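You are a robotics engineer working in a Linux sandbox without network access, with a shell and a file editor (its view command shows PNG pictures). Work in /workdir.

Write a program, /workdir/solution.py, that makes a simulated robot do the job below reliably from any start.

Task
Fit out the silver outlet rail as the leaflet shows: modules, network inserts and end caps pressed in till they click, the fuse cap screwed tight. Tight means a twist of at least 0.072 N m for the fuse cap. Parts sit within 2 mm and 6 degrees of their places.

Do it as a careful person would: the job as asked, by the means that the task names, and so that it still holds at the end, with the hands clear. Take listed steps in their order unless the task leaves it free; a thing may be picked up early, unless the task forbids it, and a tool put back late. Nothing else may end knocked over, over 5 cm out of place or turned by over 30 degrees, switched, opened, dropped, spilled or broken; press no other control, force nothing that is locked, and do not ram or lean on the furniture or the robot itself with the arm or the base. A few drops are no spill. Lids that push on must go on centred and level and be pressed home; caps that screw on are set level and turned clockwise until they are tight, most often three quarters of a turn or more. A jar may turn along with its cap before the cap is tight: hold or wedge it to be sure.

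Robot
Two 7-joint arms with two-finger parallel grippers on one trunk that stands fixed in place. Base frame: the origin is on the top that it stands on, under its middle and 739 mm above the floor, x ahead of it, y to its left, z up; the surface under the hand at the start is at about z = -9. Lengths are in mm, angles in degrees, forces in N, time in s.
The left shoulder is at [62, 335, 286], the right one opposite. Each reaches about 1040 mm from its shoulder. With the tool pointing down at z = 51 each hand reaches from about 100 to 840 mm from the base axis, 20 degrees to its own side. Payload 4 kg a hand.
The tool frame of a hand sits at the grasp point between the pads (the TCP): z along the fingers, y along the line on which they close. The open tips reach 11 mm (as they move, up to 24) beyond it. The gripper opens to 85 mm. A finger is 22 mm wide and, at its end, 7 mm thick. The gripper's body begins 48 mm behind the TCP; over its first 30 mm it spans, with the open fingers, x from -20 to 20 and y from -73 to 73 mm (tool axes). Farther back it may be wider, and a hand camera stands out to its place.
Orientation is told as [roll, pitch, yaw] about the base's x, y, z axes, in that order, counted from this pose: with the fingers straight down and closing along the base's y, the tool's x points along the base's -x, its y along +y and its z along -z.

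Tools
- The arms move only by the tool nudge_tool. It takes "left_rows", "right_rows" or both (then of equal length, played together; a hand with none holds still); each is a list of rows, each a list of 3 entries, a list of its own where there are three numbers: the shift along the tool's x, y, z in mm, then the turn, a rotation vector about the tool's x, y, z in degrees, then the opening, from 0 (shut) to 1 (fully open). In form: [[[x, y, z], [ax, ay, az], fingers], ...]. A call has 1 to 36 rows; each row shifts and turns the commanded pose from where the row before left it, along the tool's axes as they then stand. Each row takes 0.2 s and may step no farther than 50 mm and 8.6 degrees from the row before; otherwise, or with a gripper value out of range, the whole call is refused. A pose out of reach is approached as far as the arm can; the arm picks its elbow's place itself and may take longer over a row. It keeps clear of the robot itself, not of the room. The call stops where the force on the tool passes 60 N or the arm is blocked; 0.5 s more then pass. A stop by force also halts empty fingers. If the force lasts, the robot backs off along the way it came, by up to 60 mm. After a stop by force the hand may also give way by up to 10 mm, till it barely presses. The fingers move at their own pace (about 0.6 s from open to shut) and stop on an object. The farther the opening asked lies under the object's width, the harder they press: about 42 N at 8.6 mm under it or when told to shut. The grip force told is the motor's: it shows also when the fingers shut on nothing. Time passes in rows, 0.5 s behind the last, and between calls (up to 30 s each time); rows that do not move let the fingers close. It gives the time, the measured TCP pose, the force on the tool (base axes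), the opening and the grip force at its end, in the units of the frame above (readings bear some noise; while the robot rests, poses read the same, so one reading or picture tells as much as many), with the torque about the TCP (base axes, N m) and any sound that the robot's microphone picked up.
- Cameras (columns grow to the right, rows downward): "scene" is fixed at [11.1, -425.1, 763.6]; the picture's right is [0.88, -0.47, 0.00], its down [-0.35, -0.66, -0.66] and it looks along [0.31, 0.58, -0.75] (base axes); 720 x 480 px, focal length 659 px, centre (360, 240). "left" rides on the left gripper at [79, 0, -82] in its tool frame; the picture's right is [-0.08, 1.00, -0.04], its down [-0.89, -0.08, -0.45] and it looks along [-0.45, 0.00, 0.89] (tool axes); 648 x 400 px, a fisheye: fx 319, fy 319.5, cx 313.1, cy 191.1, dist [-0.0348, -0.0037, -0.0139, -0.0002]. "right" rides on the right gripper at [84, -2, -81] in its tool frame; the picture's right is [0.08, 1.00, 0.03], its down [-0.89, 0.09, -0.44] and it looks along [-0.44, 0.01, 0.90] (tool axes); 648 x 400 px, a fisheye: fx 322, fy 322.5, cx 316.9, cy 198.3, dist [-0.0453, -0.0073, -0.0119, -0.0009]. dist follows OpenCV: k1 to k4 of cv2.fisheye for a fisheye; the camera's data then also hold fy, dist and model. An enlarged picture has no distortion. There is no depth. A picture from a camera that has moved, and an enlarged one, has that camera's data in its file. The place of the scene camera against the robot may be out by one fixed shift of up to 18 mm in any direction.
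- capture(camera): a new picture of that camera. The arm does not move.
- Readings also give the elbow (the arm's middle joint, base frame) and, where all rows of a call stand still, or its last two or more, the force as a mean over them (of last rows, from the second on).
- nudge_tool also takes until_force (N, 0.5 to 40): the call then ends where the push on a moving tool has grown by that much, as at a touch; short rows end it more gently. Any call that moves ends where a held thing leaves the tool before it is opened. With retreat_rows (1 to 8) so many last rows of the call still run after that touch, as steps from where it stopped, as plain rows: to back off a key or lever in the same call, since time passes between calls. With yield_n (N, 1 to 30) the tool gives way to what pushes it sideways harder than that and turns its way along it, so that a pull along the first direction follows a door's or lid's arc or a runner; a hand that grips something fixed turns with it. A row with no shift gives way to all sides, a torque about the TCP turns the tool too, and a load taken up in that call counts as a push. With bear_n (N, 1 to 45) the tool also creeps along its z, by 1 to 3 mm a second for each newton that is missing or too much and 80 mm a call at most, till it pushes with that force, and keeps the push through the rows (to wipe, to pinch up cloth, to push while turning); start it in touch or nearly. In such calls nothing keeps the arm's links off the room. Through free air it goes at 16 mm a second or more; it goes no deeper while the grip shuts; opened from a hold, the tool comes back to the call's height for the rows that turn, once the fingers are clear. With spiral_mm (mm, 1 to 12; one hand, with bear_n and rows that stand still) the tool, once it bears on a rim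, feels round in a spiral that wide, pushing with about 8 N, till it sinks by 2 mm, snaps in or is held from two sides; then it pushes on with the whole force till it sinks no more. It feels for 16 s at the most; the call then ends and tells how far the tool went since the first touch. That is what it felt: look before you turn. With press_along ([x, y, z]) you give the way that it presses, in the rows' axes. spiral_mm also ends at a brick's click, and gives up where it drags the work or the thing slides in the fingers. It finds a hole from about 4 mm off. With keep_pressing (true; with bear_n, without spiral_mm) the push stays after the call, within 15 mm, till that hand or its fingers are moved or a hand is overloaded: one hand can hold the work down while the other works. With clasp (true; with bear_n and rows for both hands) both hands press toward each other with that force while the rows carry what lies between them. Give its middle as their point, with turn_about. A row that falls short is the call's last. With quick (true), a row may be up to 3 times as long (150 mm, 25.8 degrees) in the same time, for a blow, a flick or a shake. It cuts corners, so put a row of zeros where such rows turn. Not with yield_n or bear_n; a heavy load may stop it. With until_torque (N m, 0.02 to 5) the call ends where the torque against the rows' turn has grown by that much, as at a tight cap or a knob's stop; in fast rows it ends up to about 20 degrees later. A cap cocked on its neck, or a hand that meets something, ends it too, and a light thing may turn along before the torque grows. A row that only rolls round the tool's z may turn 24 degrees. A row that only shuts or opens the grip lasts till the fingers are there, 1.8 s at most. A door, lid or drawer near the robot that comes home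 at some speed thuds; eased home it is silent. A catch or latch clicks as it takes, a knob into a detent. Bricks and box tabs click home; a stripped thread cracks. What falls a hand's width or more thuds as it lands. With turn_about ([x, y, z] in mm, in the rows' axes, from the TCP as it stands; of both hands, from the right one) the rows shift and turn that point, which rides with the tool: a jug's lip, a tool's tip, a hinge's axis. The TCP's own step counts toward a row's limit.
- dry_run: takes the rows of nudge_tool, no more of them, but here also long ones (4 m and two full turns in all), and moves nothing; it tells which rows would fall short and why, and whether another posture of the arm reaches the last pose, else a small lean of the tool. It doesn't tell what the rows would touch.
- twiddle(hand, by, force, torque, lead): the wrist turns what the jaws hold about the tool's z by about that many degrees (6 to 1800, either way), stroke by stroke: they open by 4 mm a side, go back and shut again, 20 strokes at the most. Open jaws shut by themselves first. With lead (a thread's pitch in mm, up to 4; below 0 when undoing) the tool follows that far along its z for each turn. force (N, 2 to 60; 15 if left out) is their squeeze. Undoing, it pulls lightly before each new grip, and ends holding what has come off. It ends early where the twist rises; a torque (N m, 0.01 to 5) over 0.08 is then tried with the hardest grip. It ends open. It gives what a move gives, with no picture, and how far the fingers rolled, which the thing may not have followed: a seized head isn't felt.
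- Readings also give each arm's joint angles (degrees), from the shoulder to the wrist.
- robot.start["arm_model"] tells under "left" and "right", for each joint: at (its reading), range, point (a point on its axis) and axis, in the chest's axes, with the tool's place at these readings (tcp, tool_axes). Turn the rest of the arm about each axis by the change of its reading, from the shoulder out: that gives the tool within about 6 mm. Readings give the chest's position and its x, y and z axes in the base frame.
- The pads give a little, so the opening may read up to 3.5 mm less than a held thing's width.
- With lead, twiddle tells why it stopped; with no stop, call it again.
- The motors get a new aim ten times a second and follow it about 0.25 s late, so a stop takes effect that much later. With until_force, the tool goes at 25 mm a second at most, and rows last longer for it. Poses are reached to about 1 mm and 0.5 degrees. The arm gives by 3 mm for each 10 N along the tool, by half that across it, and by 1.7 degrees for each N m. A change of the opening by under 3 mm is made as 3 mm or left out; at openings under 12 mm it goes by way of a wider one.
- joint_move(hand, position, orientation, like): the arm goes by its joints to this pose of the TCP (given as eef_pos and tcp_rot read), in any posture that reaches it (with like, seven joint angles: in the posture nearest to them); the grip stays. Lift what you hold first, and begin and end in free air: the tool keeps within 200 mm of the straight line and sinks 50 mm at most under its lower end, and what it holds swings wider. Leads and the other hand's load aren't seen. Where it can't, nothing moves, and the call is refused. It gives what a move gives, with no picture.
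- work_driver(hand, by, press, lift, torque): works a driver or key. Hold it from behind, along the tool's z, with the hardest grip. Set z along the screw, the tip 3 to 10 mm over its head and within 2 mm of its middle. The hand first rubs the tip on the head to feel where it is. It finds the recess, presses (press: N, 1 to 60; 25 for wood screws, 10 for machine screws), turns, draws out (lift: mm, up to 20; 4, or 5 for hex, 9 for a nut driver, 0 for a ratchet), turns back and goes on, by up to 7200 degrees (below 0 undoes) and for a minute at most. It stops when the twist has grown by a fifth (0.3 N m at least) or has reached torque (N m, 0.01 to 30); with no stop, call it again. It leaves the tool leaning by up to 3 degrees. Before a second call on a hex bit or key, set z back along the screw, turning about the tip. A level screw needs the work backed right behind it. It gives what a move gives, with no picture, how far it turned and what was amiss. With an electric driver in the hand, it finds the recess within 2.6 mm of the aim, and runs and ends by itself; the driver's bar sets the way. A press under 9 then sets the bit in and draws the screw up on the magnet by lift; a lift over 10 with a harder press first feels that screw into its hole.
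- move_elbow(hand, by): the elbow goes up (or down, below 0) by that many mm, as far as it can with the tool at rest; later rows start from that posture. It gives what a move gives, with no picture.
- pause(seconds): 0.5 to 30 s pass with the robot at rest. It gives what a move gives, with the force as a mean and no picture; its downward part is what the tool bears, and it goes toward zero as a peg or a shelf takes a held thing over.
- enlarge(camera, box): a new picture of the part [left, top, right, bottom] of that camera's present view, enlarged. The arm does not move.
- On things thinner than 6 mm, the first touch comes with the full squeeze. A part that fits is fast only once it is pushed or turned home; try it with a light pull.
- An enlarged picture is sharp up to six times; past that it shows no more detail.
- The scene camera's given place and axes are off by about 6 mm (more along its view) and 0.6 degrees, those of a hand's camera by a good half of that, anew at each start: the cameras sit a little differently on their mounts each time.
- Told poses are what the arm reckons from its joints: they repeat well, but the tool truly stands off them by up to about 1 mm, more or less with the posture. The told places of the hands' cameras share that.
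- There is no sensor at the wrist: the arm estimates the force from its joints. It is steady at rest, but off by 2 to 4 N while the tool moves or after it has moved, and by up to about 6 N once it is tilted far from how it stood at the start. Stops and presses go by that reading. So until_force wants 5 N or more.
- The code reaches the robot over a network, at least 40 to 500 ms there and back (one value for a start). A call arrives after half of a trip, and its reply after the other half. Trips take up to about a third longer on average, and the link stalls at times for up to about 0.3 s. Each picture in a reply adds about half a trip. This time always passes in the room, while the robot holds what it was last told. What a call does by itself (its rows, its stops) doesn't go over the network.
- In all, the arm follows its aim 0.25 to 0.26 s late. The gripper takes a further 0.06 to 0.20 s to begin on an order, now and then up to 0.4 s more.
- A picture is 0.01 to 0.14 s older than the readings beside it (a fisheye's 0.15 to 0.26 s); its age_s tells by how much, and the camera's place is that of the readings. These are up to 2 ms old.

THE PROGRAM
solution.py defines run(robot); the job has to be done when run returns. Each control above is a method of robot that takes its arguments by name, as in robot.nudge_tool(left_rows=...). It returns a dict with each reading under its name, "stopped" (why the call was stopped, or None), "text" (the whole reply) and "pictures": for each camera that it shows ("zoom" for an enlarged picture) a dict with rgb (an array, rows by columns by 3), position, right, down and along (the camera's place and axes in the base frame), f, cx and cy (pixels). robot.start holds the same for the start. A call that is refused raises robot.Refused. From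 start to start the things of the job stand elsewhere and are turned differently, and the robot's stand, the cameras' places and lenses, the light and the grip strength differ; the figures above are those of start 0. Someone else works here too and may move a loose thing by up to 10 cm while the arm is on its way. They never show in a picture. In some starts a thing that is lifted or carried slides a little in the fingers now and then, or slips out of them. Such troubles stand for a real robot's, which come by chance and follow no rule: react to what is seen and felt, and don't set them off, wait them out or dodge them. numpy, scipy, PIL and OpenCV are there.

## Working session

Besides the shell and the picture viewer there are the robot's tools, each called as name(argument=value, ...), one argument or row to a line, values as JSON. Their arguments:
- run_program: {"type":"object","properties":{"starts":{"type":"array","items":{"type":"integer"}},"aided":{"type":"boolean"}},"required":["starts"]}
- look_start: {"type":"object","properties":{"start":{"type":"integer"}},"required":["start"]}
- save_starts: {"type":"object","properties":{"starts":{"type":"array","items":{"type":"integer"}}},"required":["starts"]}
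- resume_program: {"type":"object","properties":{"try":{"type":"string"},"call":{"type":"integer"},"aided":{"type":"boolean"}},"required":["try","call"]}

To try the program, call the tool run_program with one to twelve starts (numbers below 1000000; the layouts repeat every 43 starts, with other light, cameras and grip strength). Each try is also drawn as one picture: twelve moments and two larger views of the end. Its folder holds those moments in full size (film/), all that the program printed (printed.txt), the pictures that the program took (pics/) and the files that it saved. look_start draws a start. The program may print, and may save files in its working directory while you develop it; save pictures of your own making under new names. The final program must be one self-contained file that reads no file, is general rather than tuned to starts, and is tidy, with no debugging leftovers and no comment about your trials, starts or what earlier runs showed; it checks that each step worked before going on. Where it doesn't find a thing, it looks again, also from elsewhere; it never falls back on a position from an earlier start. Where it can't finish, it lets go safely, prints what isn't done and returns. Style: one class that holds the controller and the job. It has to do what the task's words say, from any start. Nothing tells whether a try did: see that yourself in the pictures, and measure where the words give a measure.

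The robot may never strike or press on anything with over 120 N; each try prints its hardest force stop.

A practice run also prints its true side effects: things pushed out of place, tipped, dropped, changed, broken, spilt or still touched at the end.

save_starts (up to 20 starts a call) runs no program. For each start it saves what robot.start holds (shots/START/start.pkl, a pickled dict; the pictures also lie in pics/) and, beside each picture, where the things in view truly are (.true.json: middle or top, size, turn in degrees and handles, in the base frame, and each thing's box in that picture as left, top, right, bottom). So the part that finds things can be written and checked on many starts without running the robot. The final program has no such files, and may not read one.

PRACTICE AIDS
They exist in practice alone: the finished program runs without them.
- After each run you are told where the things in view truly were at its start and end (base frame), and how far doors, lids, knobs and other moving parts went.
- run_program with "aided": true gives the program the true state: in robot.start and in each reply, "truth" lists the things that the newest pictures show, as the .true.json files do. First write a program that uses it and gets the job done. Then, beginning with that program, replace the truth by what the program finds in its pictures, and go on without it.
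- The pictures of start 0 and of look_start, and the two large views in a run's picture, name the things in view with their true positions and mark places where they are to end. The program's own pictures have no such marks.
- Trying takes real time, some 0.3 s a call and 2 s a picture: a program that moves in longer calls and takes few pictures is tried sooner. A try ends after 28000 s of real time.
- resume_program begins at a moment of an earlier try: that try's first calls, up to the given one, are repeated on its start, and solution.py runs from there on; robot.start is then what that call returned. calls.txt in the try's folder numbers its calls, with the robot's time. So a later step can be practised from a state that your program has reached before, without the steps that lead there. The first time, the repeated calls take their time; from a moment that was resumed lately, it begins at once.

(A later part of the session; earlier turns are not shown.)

```bash
cd /workdir; wc -l src/*.py; cat src/a_geometry.py src/b_shapes.py
```

```text
   148 src/a_geometry.py
   233 src/b_shapes.py
   232 src/c_vision.py
   170 src/c_vision2.py
   189 src/d_arm.py
    14 src/e_room.py
    83 src/f_holds.py
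   249 src/m_controller.py
   230 src/n_looking.py
   134 src/o_planning.py
   184 src/p_handling.py
    34 src/q_job.py
  1900 total
"""Fits out the outlet rail: eight modules, the fuse cap, two network inserts and two end caps."""
import contextlib
import itertools
import re
from types import SimpleNamespace as Record

import cv2
import numpy as np
from scipy.optimize import linear_sum_assignment
from scipy.spatial import ConvexHull
from scipy.spatial.distance import cdist
from scipy.spatial.transform import Rotation

# ---------------------------------------------------------------------------------------------
# Poses are 4 x 4 matrices in the base frame. Lengths are in mm, angles in degrees.
# ---------------------------------------------------------------------------------------------

X, Y, Z = np.eye(3)
DOWN = np.diag([-1.0, 1.0, -1.0])
CORNERS = np.array(list(itertools.product((-1, 1), repeat=3)))


def unit(vector):
    return vector / (np.linalg.norm(vector, axis=-1, keepdims=True) + 1e-12)


def turn(vector):
    """The rotation matrix of a rotation vector."""
    return cv2.Rodrigues(np.radians(vector))[0]


def turn_of(matrix):
    """The rotation vector of a rotation matrix."""
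    return Rotation.from_matrix(matrix).as_rotvec(degrees=True)


def angle_between(a, b):
    return float(np.degrees(np.arccos(np.clip(unit(a) @ unit(b), -1, 1))))


def heading(vector):
    return float(np.degrees(np.arctan2(vector[1], vector[0])))


def align(a, b):
    """The smallest rotation that takes direction a to direction b."""
    return turn(unit(np.cross(a, b)) * angle_between(a, b))


def frame(place=(0, 0, 0), axes=np.eye(3)):
    pose = np.eye(4)
    pose[:3, :3], pose[:3, 3] = axes, place
    return pose


def inverse(pose):
    return frame(-pose[:3, 3] @ pose[:3, :3], pose[:3, :3].T)


def yawed(angle):
    return frame(axes=turn(Z * angle))


def shifted(pose, shift):
    return frame(pose[:3, 3] + shift, pose[:3, :3])


def apply(pose, points):
    return np.asarray(points) @ pose[:3, :3].T + pose[:3, 3]


def within(pose, points):
    return (np.asarray(points) - pose[:3, 3]) @ pose[:3, :3]


def apart(a, b):
    """The distance and the angle between two poses."""
    cosine = (np.trace(a[:3, :3].T @ b[:3, :3]) - 1) / 2
    return float(np.linalg.norm(a[:3, 3] - b[:3, 3])), float(np.degrees(np.arccos(np.clip(cosine, -1, 1))))


def tool_axes(yaw, tilt=0.0):
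    """Fingers down, then leant about the closing line; a positive tilt raises the camera."""
    return turn(Z * yaw) @ DOWN @ turn(Y * tilt)


def box(low, high, pose=np.eye(4)):
    """A box as the pose of its middle and its half sizes."""
    low, high = np.asarray(low, float), np.asarray(high, float)
    return pose @ frame((low + high) / 2), np.abs(high - low) / 2


def placed(boxes, pose):
    return [(pose @ middle, half) for middle, half in boxes]


def distance_to(boxes, points):
    """Each point's distance from the nearest box, below zero inside one."""
    poses, halves = (np.array(column, np.float32) for column in zip(*boxes))
    axes = poses[:, :3, :3].transpose(2, 0, 1)
    local = axes @ np.float32(points).reshape(-1, 3).T - (axes * poses[:, :3, 3]).sum(2, keepdims=True)
    out = np.abs(local) - halves.T[..., None]
    gaps = np.sqrt(np.square(np.maximum(out, 0)).sum(0)) + np.minimum(out.max(0), 0)
    return gaps.min(0).reshape(np.shape(points)[:-1])


def hidden(boxes, points, eye, grow=0.0):
    """Which points have a box between them and the eye."""
    covered = np.zeros(len(points), bool)
    for middle, half in boxes:
        start = within(middle, eye)
        way = within(middle, points) - start + 1e-9
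        one, other = (-half - grow - start) / way, (half + grow - start) / way
        enters, leaves = np.minimum(one, other).max(1), np.maximum(one, other).min(1)
        covered |= (enters < leaves) & (enters < 1) & (leaves > 0)
    return covered


def least_gaps(ones, others, shifts, enough=6.0):
    """For each shift of some boxes, their least gap from other boxes: below zero where they overlap."""
    a, b = np.array([one[0] for one in ones])[:, None], np.array([other[0] for other in others])[None]
    half_a, half_b = np.array([one[1] for one in ones])[:, None], np.array([other[1] for other in others])[None]
    axes_a, axes_b = np.broadcast_arrays(a[..., :3, :3].swapaxes(2, 3), b[..., :3, :3].swapaxes(2, 3))
    crossed = np.cross(axes_a[:, :, :, None], axes_b[:, :, None]).reshape(len(ones), len(others), 9, 3)
    tests = np.concatenate([axes_a, axes_b, unit(crossed + 1e-5)], 2).swapaxes(2, 3)
    spans = (half_a[:, :, None] @ np.abs(axes_a @ tests) + half_b[:, :, None] @ np.abs(axes_b @ tests))[:, :, 0]
    mean = shifts.mean(0)
    offsets = (((a - b)[:, :, None, :3, 3] + mean) @ tests)[:, :, 0]
    near = (np.abs(offsets) - spans).max(2) < enough + np.linalg.norm(shifts - mean, axis=1).max()
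    gaps = np.abs((shifts - mean) @ tests[near] + offsets[near][:, None]) - spans[near][:, None]
    return gaps.max(2).min(0, initial=enough)


def lowest(boxes):
    return min(middle[2, 3] - np.abs(middle[2, :3]) @ half for middle, half in boxes)


def highest(boxes):
    return max(middle[2, 3] + np.abs(middle[2, :3]) @ half for middle, half in boxes)


def poses_between(a, b, step, swing):
    """Evenly spaced poses that lead from one pose to another."""
    spin = turn_of(a[:3, :3].T @ b[:3, :3])
    count = int(max(apart(a, b)[0] / step, np.linalg.norm(spin) / swing)) + 1
    return [frame(a[:3, 3] + (b - a)[:3, 3] * share, a[:3, :3] @ turn(spin * share))
            for share in np.arange(1, count + 1) / count]

# ---------------------------------------------------------------------------------------------
# The kit's shapes, at size 1. A part stands on z = 0 as it does in the rail, x along the rail.
# ---------------------------------------------------------------------------------------------

HUES = {'red': (4, 11), 'rocker': (15, 13), 'orange': (25, 15), 'brass': (42, 14), 'yellow': (49, 14),
        'green': (130, 25), 'teal': (183, 18), 'blue': (222, 18)}
SHADES = {'white': (0.6, 1.5), 'silver': (0.3, 1.5), 'grey': (0.05, 0.35), 'black': (-2.0, -0.3)}
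COLOURS = [*HUES, *SHADES]
DARK = ('black', 'grey', 'fuse cap')
BOARD_TINT = np.float32([1.06, 1, 1])
PITCHES = {'black': 30, 'grey': 30, 'white': 45, 'red': 45, 'green': 30, 'yellow': 30, 'teal': 45}
BAYS = [(-135, 30), (-105, 30), (-67.5, 45), (-22.5, 45), (22.5, 45), (60, 30), (90, 30), (127.5, 45)]
TONGUES = (-161.8, 161.8)
RAIL_ON_BOARD = np.array([0.0, -75.0, 0.0])
PLAN_ON_LEAFLET, PLAN_SCALE = np.array([134.0, 44.5, 0.0]), 0.357
BOARD_THICKNESS, RAIL_HEIGHT, MODULE_HEIGHT, MODULE_BODY = 6.0, 34.0, 33.0, 22.3


def oblong(width, depth, x=0.0, y=0.0):
    return np.array([[1, 1], [-1, 1], [-1, -1], [1, -1]]) * [width / 2, depth / 2] + [x, y]


def disc(diameter, x=0.0, y=0.0):
    angles = np.linspace(0, 2 * np.pi, 24, endpoint=False)
    return np.stack([np.cos(angles), np.sin(angles)], 1) * diameter / 2 + [x, y]


def make_shape(solids, marks=(), spacing=2.5, rounding=0.0):
    """Sample points along a thing's edges and on its faces, and the boxes that it fills.

    A solid is (colour, lower outline, its height, upper outline, its height). A mark is an
    opening or a print on a face: (colour, outline, height, 1 if it looks up or else -1).
    A silver top is known to be brighter than what lies beside it. rounding is the edges' radius.
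    """
    edges, faces, boxes, cores = [], [], [], []

    def ring(outline, height):
        return np.column_stack([outline, np.full(len(outline), height)])

    def steps(length):
        count = max(1, round(length / spacing))
        return (np.arange(count) + 0.5) / count

    def add_edge(a, b, one, other, smooth=False, bright=0):
        length, tangent = np.linalg.norm(b - a), unit(b - a)
        rest = [*tangent, *one, *other, *np.cross(Z, tangent) * bright, smooth, length / len(steps(length)),
                rounding * (abs(one @ other) < 0.1)]
        edges.extend([*(a + (b - a) * t), *rest] for t in steps(length))

    def inside(outline, point):
        return cv2.pointPolygonTest(np.float32(outline), (float(point[0]), float(point[1])), True)

    def add_face(colour, outline, height, normal, skipped):
        low, size = outline.min(0), np.ptp(outline, axis=0)
        for u, v in itertools.product(steps(size[0]), steps(size[1])):
            point = low + size * [u, v]
            if inside(outline, point) > 0.8 and all(
                    inside(mark[1], point) < -0.8 for mark in skipped if abs(mark[2] - height) < 1):
                faces.append([*point, height, *normal, COLOURS.index(colour)])

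    for colour, lower, foot, upper, top in solids:
        low, high = ring(lower, foot), ring(upper, top)
        sides = unit(np.cross(np.roll(low, -1, 0) - low, high - low))
        for i, side in enumerate(sides):
            j = (i + 1) % len(sides)
            add_edge(low[i], low[j], side, -Z)
            add_edge(high[i], high[j], side, Z, bright=colour == 'silver')
            if top - foot > 3.5:
                add_edge(low[i], high[i], side, sides[i - 1], len(sides) > 4)
                for u, v in itertools.product(steps(np.linalg.norm(low[j] - low[i])), steps(top - foot)):
                    point = low[i] + (low[j] - low[i]) * u + (high[i] - low[i]) * v
                    faces.append([*point, *side, COLOURS.index(colour)])
        add_face(colour, lower, foot, -Z, marks)
        add_face(colour, upper, top, Z, marks)
        corners = np.vstack([low, high])
        boxes.append(box(corners.min(0), corners.max(0)))
        narrow = np.minimum(np.ptp(low, axis=0), np.ptp(high, axis=0))[:2] / 2
        for share in ([1, 1],) if len(sides) == 4 else ([0.92, 0.38], [0.7, 0.7], [0.38, 0.92]):
            cores.append((boxes[-1][0], np.append(narrow * share, boxes[-1][1][2])))
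    for index, (colour, outline, height, facing) in enumerate(marks):
        corners = ring(outline, height)
        for a, b in zip(corners, np.roll(corners, -1, 0)):
            add_edge(a, b, Z * facing, Z * facing, bright=-(colour == 'silver'))
        if colour:
            add_face(colour, outline, height, Z * facing, marks[index + 1:])

    edges, faces = np.array(edges, float), np.array(faces, float)
    faces = faces[distance_to(cores, faces[:, :3] + faces[:, 3:6] * 0.6) > 0]
    low, high = edges[:, :3].min(0), edges[:, :3].max(0)
    return Record(points=edges[:, :3], tangents=edges[:, 3:6], normals=edges[:, 6:12].reshape(-1, 2, 3),
                  bright=edges[:, 12:15], smooth=edges[:, 15] > 0, lengths=edges[:, 16], radii=edges[:, 17],
                  spots=faces[:, :3], facing=faces[:, 3:6], colours=faces[:, 6].astype(int), boxes=boxes,
                  cores=cores, patch=spacing ** 2, round=len(solids[0][1]) > 4, middle=(low + high) / 2,
                  radius=float(np.linalg.norm(high - low)) / 2,
                  corners=np.vstack([ring(*pair) for solid in solids for pair in (solid[1:3], solid[3:5])]))


def prism(colour, outline, foot, top):
    return colour, outline, foot, outline, top


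def tapered(colour, width, depth, chamfer, top):
    """A block with chamfered lower edges."""
    return [(colour, oblong(width - 2 * chamfer, depth - 2 * chamfer), 0, oblong(width, depth), chamfer),
            prism(colour, oblong(width, depth), chamfer, top)]


def part_shape(kind):
    """An end cap, an insert, the fuse cap, or the module of that colour."""
    if kind == 'end cap':
        return make_shape([prism('blue', oblong(18.4, 52), 0, 40.9)], [(None, oblong(9.6, 38.4), 0, -1)], 2.5, 1.6)
    if kind == 'insert':
        port = [('black', oblong(12, 13), 21.5, 1), (None, oblong(7.5, 2.6), 21.5, 1)]
        return make_shape(tapered('orange', 15, 17, 1.2, 21.5), port, 1.8)
    if kind == 'fuse cap':
        return make_shape([prism('brass', disc(9.1), 0, 11.7), prism('black', disc(23), 11.7, 26.7)], (), 2, 0.9)
    solids = tapered(kind, PITCHES[kind] - 4.8, 43.3, 1.85, MODULE_BODY)
    solids.append(prism(kind, oblong(PITCHES[kind] - 0.8, 51.7), MODULE_BODY, MODULE_HEIGHT))
    if kind == 'black':
        solids.append(prism('rocker', oblong(14, 26), MODULE_HEIGHT, 36))
    marks = {'black': [], 'grey': [(None, disc(10.4))], 'white': [(None, disc(37.8))], 'red': [('red', disc(37.8))],
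             'green': [(None, oblong(13.7, 6.2, 0, y)) for y in (-10.35, 10.35)], 'yellow': [(None, oblong(7.9, 17.6))],
             'teal': [(None, oblong(15.8, 17.7, 0, y)) for y in (-11.5, 11.5)]}[kind]
    return make_shape(solids, [(colour, outline, MODULE_HEIGHT, 1) for colour, outline in marks])


def rail_shape(y=0.0, beside=(), spacing=3.5):
    """The rail with its bays and the two tongues that take the end caps."""
    solids = [prism('silver', oblong(303.8, 51.4, 0, y), 0, RAIL_HEIGHT), *beside]
    for x in TONGUES:
        solids += [prism('silver', oblong(8, 36, x, y), 3, 23.1),
                   ('silver', oblong(8, 36, x, y), 23.1, oblong(5.6, 33.6, x, y), 24.3)]
    bays = [('silver', oblong(pitch - 3.8, 44.6, x, y), RAIL_HEIGHT, 1) for x, pitch in BAYS]
    return make_shape(solids, bays, spacing)


def board_shape():
    """The board, whose top is at z = 0, with the rail on it."""
    return rail_shape(RAIL_ON_BOARD[1], [prism('grey', oblong(540, 260), -BOARD_THICKNESS, 0)], 9)


def board_boxes():
    """The board itself, the fuse cap's stand and the rail's two holders."""
    spans = [([-270, -130, -BOARD_THICKNESS], [270, 130, 0]), ([107, 82, 0], [143, 118, 12])]
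    return [box(*span) for span in spans + [([110 * side, -112, 0], [182 * side, -38, 12]) for side in (-1, 1)]]


def leaflet_shape():
    """The sheet's lowest row of panels, from the middle of its lower edge, with the rail as seen from above."""
    prints = [oblong(134.3, 88, x, 51) for x in (-134.3, 134.3)] + [oblong(122, 18.4, *PLAN_ON_LEAFLET[:2])]
    return make_shape([prism('white', oblong(420, 95, 0, 47.5), -3, 0)], [(None, outline, 0, 1) for outline in prints], 8)


def enlarged(boxes, factor):
    return [(frame(middle[:3, 3] * factor), half * factor) for middle, half in boxes]


def scaled(shape, factor):
    larger = Record(**vars(shape))
    for name in ('points', 'lengths', 'spots', 'middle', 'radius', 'corners'):
        setattr(larger, name, getattr(shape, name) * factor)
    larger.boxes, larger.cores = enlarged(shape.boxes, factor), enlarged(shape.cores, factor)
    return larger


def joined(shape, additions):
    """A shape with others added to it, each at its place."""
    whole = Record(**vars(shape))
    for other, place in additions:
        for name in ('points', 'tangents', 'normals', 'bright', 'smooth', 'lengths', 'radii', 'spots', 'facing',
                     'colours'):
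            added = getattr(other, name) + place if name in ('points', 'spots') else getattr(other, name)
            setattr(whole, name, np.concatenate([getattr(whole, name), added]))
        whole.boxes = whole.boxes + placed(other.boxes, frame(place))
        whole.cores = whole.cores + placed(other.cores, frame(place))
    return whole


def seats_for(order, scale):
    """The leaflet's steps: the kind of part, its place on the rail, the heights above that place at which
    it enters and at which it stands by itself, and how far aside it keeps on its way down to there."""
    top = RAIL_HEIGHT + MODULE_HEIGHT - MODULE_BODY
    along = {kind: x for kind, (x, _) in zip(order, BAYS)}
    steps = [(kind, [x, 0, RAIL_HEIGHT - MODULE_BODY], MODULE_BODY, 9, 0) for kind, (x, _) in zip(order, BAYS)]
    steps.append(('fuse cap', [along['grey'], 0, top - 9.7], 9.7, 4, 0))
    steps += [('insert', [along['teal'], y, top - 11], 11, 5.5, 0) for y in (-11.5, 11.5)]
    steps += [('end cap', [x, 0, 3], 21.3, 9, 2.5 * np.sign(x)) for x in TONGUES]
    return [Record(kind=kind, place=np.multiply(place, scale), entry=entry * scale, stand=stand * scale,
                   aside=X * aside, done=False, presses=0) for kind, place, entry, stand, aside in steps]


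def resting_poses(shape):
    """A part as it rests over the origin: upright, on either side, and upside down."""
    planes = ConvexHull(shape.corners - shape.middle).equations
    poses = []
    for down in (-Z, X, Y, Z):
        plane = planes[np.argmax(planes[:, :3] @ down / -planes[:, 3])]
        axes = DOWN if down[2] > 0 else align(plane[:3], -Z)
        poses.append(frame(-plane[3] * Z - axes @ shape.middle, axes))
    return poses


def quarters_off(pose):
    """How many quarter turns a part is from upright."""
    return round(angle_between(pose[:3, 2], Z) / 90)


def equivalents(shape, pose):
    """The poses in which a part is the same as in this one."""
    return [pose @ yawed(yaw) for yaw in range(0, 360, 30 if shape.round else 180)]


def rests_at(shape, spot, quarters):
    """The ways in which a part can rest on a spot, so many quarter turns from upright: each with its equivalents."""
    rests = resting_poses(shape)
    sweep = 360 if quarters == 1 else 30 if shape.round else 180
    return [equivalents(shape, shifted(yawed(yaw) @ rest, spot)) for yaw in range(0, sweep, 30)
            for rest in (rests[:1], rests[1:2 if shape.round else 3], rests[3:])[quarters]]


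def look_alikes(shape, pose):
    """A pose of a part, and those in which it has nearly the same outline."""
    sides = np.ptp(shape.corners, axis=0)
    squarish = not shape.round and abs(sides[0] / sides[1] - 1) < 0.2
    return [pose @ frame(shape.middle, flip @ turn(Z * yaw)) @ frame(-shape.middle)
            for yaw in ((0, 90) if squarish else (0,)) for flip in (np.eye(3), DOWN)]


def differing(shape, a, b):
    """The distance and the angle between two poses of a part, which is alike when turned half round."""
    angle = angle_between(a[:3, 2], b[:3, 2]) if shape.round else min(
        apart(a @ yawed(yaw), b)[1] for yaw in (0, 180))
    return float(np.linalg.norm(apply(a, shape.middle) - apply(b, shape.middle))), angle
```

```bash
cd /workdir; cat src/d_arm.py src/e_room.py src/f_holds.py
```

```text
# ---------------------------------------------------------------------------------------------
# The arms. Joint angles come as rows of seven, many postures at a time.
# ---------------------------------------------------------------------------------------------

MIRROR = {'left': np.array([1, 1, 1]), 'right': np.array([1, -1, 1])}
OTHER = {'left': 'right', 'right': 'left'}
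SENSES = {'left': np.array([-1, 1, 1, 1, 1, 1, 1]), 'right': np.array([1, 1, -1, 1, -1, 1, -1])}
JOINT_RANGE = np.array([175, 126, 175, 145, 175, 117, 175])
JOINT_COST = np.array([1, 1, 1, 1, 0.6, 0.6, 0.2])
JOINT_RESERVE = np.array([7, 7, 7, 3, 7, 5, 7])
SHOULDER = np.array([60.0, 330.0, 285.8])
UPPER_ARM, FOREARM, HAND, ELBOW_RADIUS = 420.8, 314.3, 309.5, 93.0
LINKS = [(Z, [0, 5.4, 0]), (Y, [0, 6.4, UPPER_ARM / 2]), (Z, [0, -6.4, UPPER_ARM / 2]), (Y, [0, -6.4, FOREARM]),
         (Z, [0, 0, 0]), (Y, [0, 0, 0]), (Z, [0, 0, HAND])]
HALF_TURN = np.diag([-1.0, -1.0, 1.0])
WIDEST = 85.0
GIVE = np.array([0.15, 0.15, 0.3])
FORESIGHT = np.array([15, 0, 4, 4, 4, 0])
AHEAD = box([60, -1000, -100], [1000, 1000, 520])


def tip_reach(opening):
    """How far the fingertips stand out beyond the TCP."""
    return np.sqrt(57.5 ** 2 - (opening / 2 - 5.7) ** 2) - 33


def gripper_boxes(opening):
    """A hand in its tool frame: the two pads, the fingers behind them, the body and the camera."""
    tip, half = tip_reach(opening), opening / 2
    fingers = [(11, half, half + 7.5, tip, tip - 38), (14, half - 2, half + 24, tip - 33, tip - 48),
               (20, half - 12, half + 33, tip - 44, -92)]
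    return [box([-x, side * inner, front], [x, side * outer, back])
            for x, inner, outer, front, back in fingers for side in (-1, 1)] + [
        box([-30, -38, -62], [30, 38, -100]), box([-38, -38, -100], [38, 38, -300]),
        box([-56, -15, -85], [-32, 15, -123]), box([60, -24, -76], [105, 24, -122]),
        box([38, -47, -143], [82, 47, -167])]


def spins(axis, angles):
    cross, angles = np.cross(np.eye(3), axis), np.radians(angles)[:, None, None]
    return np.eye(3) + np.sin(angles) * cross + (1 - np.cos(angles)) * (cross @ cross)


def arm_chain(hand, joints):
    """For each posture, the joints' places and axes and the tool's pose."""
    place, axes = np.tile(SHOULDER * MIRROR[hand], (len(joints), 1)), np.eye(3)
    pivots, hinges = [], []
    for (axis, link), angles in zip(LINKS, (joints * SENSES[hand]).T):
        axes = axes @ spins(axis, angles)
        pivots.append(place)
        hinges.append(axes @ axis)
        place = place + axes @ (link * MIRROR[hand])
    tools = np.tile(np.eye(4), (len(joints), 1, 1))
    tools[:, :3, :3], tools[:, :3, 3] = axes @ HALF_TURN, place
    return np.stack(pivots, 1), np.stack(hinges, 1) * SENSES[hand][:, None], tools


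def follow(hand, joints, pose):
    """The postures that reach a nearby pose with the least joint motion, and which of them do."""
    for _ in range(3):
        pivots, hinges, tools = arm_chain(hand, joints)
        miss = np.hstack([(pose - tools)[:, :3, 3] / 300,
                          Rotation.from_matrix(pose[:3, :3] @ tools[:, :3, :3].swapaxes(1, 2)).as_rotvec()])
        rates = np.concatenate([np.cross(hinges, tools[:, None, :3, 3] - pivots) / 300, hinges], 2)
        step = rates @ np.linalg.solve(rates.swapaxes(1, 2) @ rates + 1e-4 * np.eye(6), miss[..., None])
        joints = joints + np.degrees(step[..., 0]).clip(-25, 25)
    return joints, np.abs(miss).max(1) < 0.005


def postures_for(hand, pose):
    """Postures that about reach a pose, with the elbow all around its circle."""
    wrist = pose[:3, 3] - HAND * pose[:3, 2] - SHOULDER * MIRROR[hand]
    span = np.linalg.norm(wrist)
    if not 245 < span < 715:
        return np.zeros((0, 7))
    bend = np.degrees(np.arccos((span ** 2 - UPPER_ARM ** 2 - FOREARM ** 2) / (2 * UPPER_ARM * FOREARM)))
    rise = np.degrees(np.arccos((span ** 2 + UPPER_ARM ** 2 - FOREARM ** 2) / (2 * UPPER_ARM * span)))
    aim = turn(Z * np.degrees(np.arctan2(wrist[1], wrist[0]))) @ turn(Y * angle_between(Z, wrist))
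    upper = aim @ spins(Z, np.arange(-105, 106, 10)) @ turn(Y * -rise)
    rest = (upper @ turn(Y * bend)).swapaxes(1, 2) @ pose[:3, :3] @ HALF_TURN

    def both_ways(matrices):
        angles = Rotation.from_matrix(matrices).as_euler('ZYZ', degrees=True)
        return angles, (angles * [1, -1, 1] + [360, 180, 360]) % 360 - 180

    return np.vstack([np.column_stack([shoulder, np.full(len(upper), bend), hand_end])
                      for shoulder in both_ways(upper) for hand_end in both_ways(rest)]) * SENSES[hand]


def leeway(hand, joints, obstacles, carried, fence=AHEAD):
    """For each posture, what there is to spare: around the arm, around the hand, in the joints, in the
    arm's stretch, in the tool's lean and inside the box that the tool is to stay in.

    carried is the boxes that ride with the tool. The figures are scaled to be about as worrying
    as so many mm at the elbow.
    """
    pivots, _, tools = arm_chain(hand, joints)
    shoulder, elbow, wrist, tip = pivots[:, 1], pivots[:, 3], pivots[:, 4], tools[:, :3, 3]
    balls = [(elbow, ELBOW_RADIUS), (wrist, 72)]
    balls += [(shoulder + (elbow - shoulder) * share, 68) for share in (0.4, 0.55, 0.7, 0.85)]
    balls += [(elbow + (wrist - elbow) * share, 64) for share in (0.2, 0.35, 0.5, 0.65, 0.8)]
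    balls += [(wrist + (tip - wrist) * share, 62 - 40 * share) for share in (0.2, 0.4, 0.6)]
    corners = np.vstack([apply(middle, CORNERS * half) for middle, half in carried])
    corners = corners @ tools[:, :3, :3].swapaxes(1, 2) + tip[:, None]
    centres, radii = zip(*balls)
    return np.column_stack([(distance_to(obstacles, np.stack(centres, 1)) - radii).min(1),
                            8 * (distance_to(obstacles, corners).min(1) + 3),
                            3 * (JOINT_RANGE - JOINT_RESERVE - np.abs(joints)).min(1), 3 * (joints[:, 3] - 25),
                            300 * (-tools[:, 2, 2] - 0.4), -3 * distance_to([fence], tip)])


def elbow_range(hand, joints, obstacles):
    """A test of which postures an arm can get to from this one, since the shelf may pen its elbow in."""
    cells = np.mgrid[-180:181:3, -180:181:3].reshape(2, -1).T
    elbows = arm_chain(hand, np.pad(cells, [(0, 0), (0, 5)]))[0][:, 3]
    free = distance_to(obstacles, elbows) > ELBOW_RADIUS + 12
    free &= (np.abs(cells) < (JOINT_RANGE - JOINT_RESERVE)[:2]).all(1)
    labels = cv2.connectedComponents(np.uint8(free).reshape(121, 121), connectivity=4)[1]
    pen = labels == labels.flat[np.argmin(np.linalg.norm(cells - joints[:2], axis=1) + 1000 * ~free)]
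    pen, bent_back = cv2.dilate(np.uint8(pen), np.ones((3, 3))) > 0, not pen[:, 60:].any()

    def attainable(postures):
        inside = pen[tuple(np.round(postures[:, :2] / 3 + 60).astype(int).T)]
        return inside & (postures[:, 2] * joints[2] > 0) if bent_back else inside

    return attainable


def track(hand, joints, poses, gauge):
    """Of postures about at the first pose, those that can go on through the rest, and the room that they leave."""
    starts, room = None, np.full(len(joints), 1e3)
    for pose in [poses[0]] + [step for a, b in itertools.pairwise(poses) for step in poses_between(a, b, 60, 13)]:
        if len(joints) == 0:
            return joints, room
        joints, reached = follow(hand, joints, pose)
        spare = gauge(joints)
        good = reached & (spare >= 0).all(1)
        starts, joints = (joints if starts is None else starts)[good], joints[good]
        room = np.minimum(room, spare[:, 0])[good]
    return starts, room


def arm_boxes(hand, joints, opening):
    """The boxes that an arm fills in one posture."""
    pivots, _, tools = arm_chain(hand, joints[None])
    boxes = placed(gripper_boxes(opening), tools[0])
    for start, end, radius in ((pivots[0, 1], pivots[0, 3], 55), (pivots[0, 3], pivots[0, 4], 48)):
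        boxes.append(box([-radius] * 3, [radius, radius, np.linalg.norm(end - start) + radius],
                         frame(start, align(Z, end - start))))
    return boxes


def find_way(start, goals, is_free, random, rounds):
    """Postures with free straight lines between them, from start to one of the goals, or None.

    Where no single line does, two trees of postures grow toward each other.
    """
    def open_line(a, b):
        line = np.linspace(a, b, int(np.abs(a - b).max() / 2.5) + 2)
        return is_free(line[::6]).all() and is_free(line).all()

    def branch(tree, index):
        return [] if index < 0 else branch(tree, tree.parents[index]) + [tree.nodes[index]]

    def straightened(way):
        if len(way) < 3:
            return way
        ahead = next(index for index in range(len(way) - 1, 0, -1) if index == 1 or open_line(way[0], way[index]))
        return way[:1] + straightened(way[ahead:])

    for goal in goals:
        if open_line(start, goal):
            return [start, goal]
    trees = [Record(nodes=nodes, parents=[-1] * len(nodes)) for nodes in (start[None], goals)]
    for tree, other in [trees, trees[::-1]] * rounds:
        aims = np.vstack([random.choice(other.nodes, 10), random.uniform(-JOINT_RANGE, JOINT_RANGE, (20, 7))])
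        aims[:, 3] = np.abs(aims[:, 3])
        nearest = cdist(aims * JOINT_COST, tree.nodes * JOINT_COST).argmin(1)
        lines = np.linspace(tree.nodes[nearest], tree.nodes[nearest] + 36 * unit(aims - tree.nodes[nearest]), 8)[1:]
        grown = is_free(lines.reshape(-1, 7)).reshape(7, -1).all(0)
        if grown.any():
            spans = cdist(lines[-1, grown] * JOINT_COST, other.nodes * JOINT_COST)
            ours, theirs = np.add(np.unravel_index(spans.argmin(), spans.shape), [len(tree.nodes), 0])
            tree.nodes, tree.parents = np.vstack([tree.nodes, lines[-1, grown]]), [*tree.parents, *nearest[grown]]
            if open_line(tree.nodes[ours], other.nodes[theirs]):
                way = branch(tree, ours) + branch(other, theirs)[::-1]
                return straightened(way if tree is trees[0] else way[::-1])
    return None

def fixtures(bench):
    """The bench, its walls, its shelf and brackets, the shirt beside the board, and the robot's stand.

    The bench's frame lies on its top, under the board's middle.
    """
    spans = [([-1500, -1200, -200], [900, 400, 0]), ([-1500, -41, 705], [900, 400, 800]),
             ([690, -900, 0], [900, 900, 1200]), ([-1500, 395, 0], [900, 600, 1200]),
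             ([305, -160, 0], [580, 170, 60]), ([335, -120, 0], [560, 140, 145])]
    slope = bench @ frame([0, 20, 705], turn(X * -26))
    brackets = [box([x - 35, 0, 0], [x + 35, 460, 150], slope) for x in (-520, 520)]
    stand = [box([-500, -30, 0], [25, 30, 950]), box([0, -58, 0], [98, 58, 130]), box([0, -50, 770], [120, 50, 950])]
    stand += [box((SHOULDER - [50, 50, 290]) * side, (SHOULDER + [50, 50, 15]) * side) for side in MIRROR.values()]
    return [box(low, high, bench) for low, high in spans] + brackets + stand

# ---------------------------------------------------------------------------------------------
# Holds. A hold is a pair of a part's faces and the tool's axes in the part's frame.
# ---------------------------------------------------------------------------------------------

PAD_WIDTH, LEAST_GAP, LETTING_GO = 22.0, 1.3, 6.0
LIMITS = np.array([6.5, 9.0, 20.0])
LEANS = (0, 10, 20, 30, 35, 40, 45, 50, 55, 60, 70, 80)


def holds_of(kind, shape):
    """The holds that a part offers. The switch is never taken by its rocker."""
    blocks = [(middle[:3, 3], half) for middle, half in shape.boxes if half[2] > 4]
    if shape.round:
        faces = [(blocks[1][0], blocks[1][1] * [0.45, 1, 1], 1)]
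    else:
        faces = [(centre, half, axis) for centre, half in blocks for axis in (0, 1)]
    if kind != 'black':
        faces.append((shape.middle, np.append(blocks[0][1][:2], shape.middle[2]), 2))
    holds = []
    for (centre, half, axis), spin, quarter, lean, sense in itertools.product(
            faces, range(0, 180, 30) if shape.round else [0], range(0, 360, 90), LEANS, (-1, 1)):
        closing = np.eye(3)[axis]
        along = turn(closing * (quarter + lean)) @ np.roll(closing, 1)
        axes = turn(Z * spin) @ np.column_stack([np.cross(sense * closing, along), sense * closing, along])
        holds.append(Record(face=frame(centre, turn(Z * spin)), extent=half * (1 - closing), width=2 * half[axis],
                            axes=axes, wider=[other for other in shape.boxes if other[1][axis] > half[axis] + 0.5],
                            places=None))
    return holds


def spread_out(hold):
    """Works out where the TCP may be in a hold, how much of the part the pads then touch, and how poor that is."""
    def lattice(margin):
        counts = (hold.extent > 0) * np.round((hold.extent + margin) / 1.5)
        return apply(hold.face, 1.5 * np.mgrid[tuple(slice(-count, count + 1) for count in counts)].reshape(3, -1).T)

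    if hold.places is None:
        aside, _, along = hold.axes.T
        face, tips = lattice(-0.75), lattice(5)
        tips = tips[(np.abs((tips - hold.face[:3, 3]) @ aside) < 16) & (tips @ along < (face @ along).min() + 30)]
        touching = np.abs(face @ aside - (tips @ aside)[:, None]) < PAD_WIDTH / 2
        touching = touching * np.clip(((tips @ along)[:, None] - face @ along) / 1.5 + 0.5, 0, 1)
        areas, places = touching.sum(1) * 1.5 ** 2, tips - along * tip_reach(hold.width)
        good = areas > 50
        if hold.wider:
            good &= least_gaps(placed(gripper_boxes(hold.width), frame(axes=hold.axes)), hold.wider, places) > 2
        hold.places, hold.areas = places[good], areas[good]
        hold.levers = np.linalg.norm((touching[good] @ face[:, :2]), axis=1) / touching[good].sum(1)
        hold.costs = 150 / hold.areas + 0.08 * hold.levers + 0.02 * np.abs((tips[good] - hold.face[:3, 3]) @ aside)
    return len(hold.places) > 0


def lean_cost(axes):
    """How awkward it is to work with the tool's axes so; a camera that hangs low sees poorly."""
    lean = angle_between(axes[:, 2], -Z)
    return np.inf if lean > 63 or abs(axes[2, 1]) > 0.4 else lean / 90 + (lean / 70) ** 3 + max(0.0, -axes[2, 0]) / 3


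def way_up(tool):
    """The upward direction in which open fingers pass a part's sides."""
    return unit(Z - tool[2, 1] * tool[:3, 1])


def descent(tool, height=40.0):
    return [shifted(tool, way_up(tool) * height), tool]


def approach(tool):
    """The poses by which a hand comes down to a part. From the first, its camera sees past the fingers."""
    above, tool = descent(tool)
    return [shifted(above, -70 * max(0.0, tool[2, 0]) * unit(tool[:3, 2] * [1, 1, 0])), above, tool]


def room_for(tool, shifts, openings, things):
    """For each shift of a tool's pose, the hand's least gap from things as it comes down to there."""
    hand = [(middle, half + (2.5 if index > 1 else 0)) for opening in openings
            for index, (middle, half) in enumerate(gripper_boxes(opening))]
    return np.min([least_gaps(placed(hand, tool), things, shifts + way_up(tool) * lift) for lift in (0, 12)], 0)


def tightness(gaps):
    return np.where(gaps < LEAST_GAP, np.inf, 2 / np.clip(gaps, LEAST_GAP, 4) - 0.5)
```

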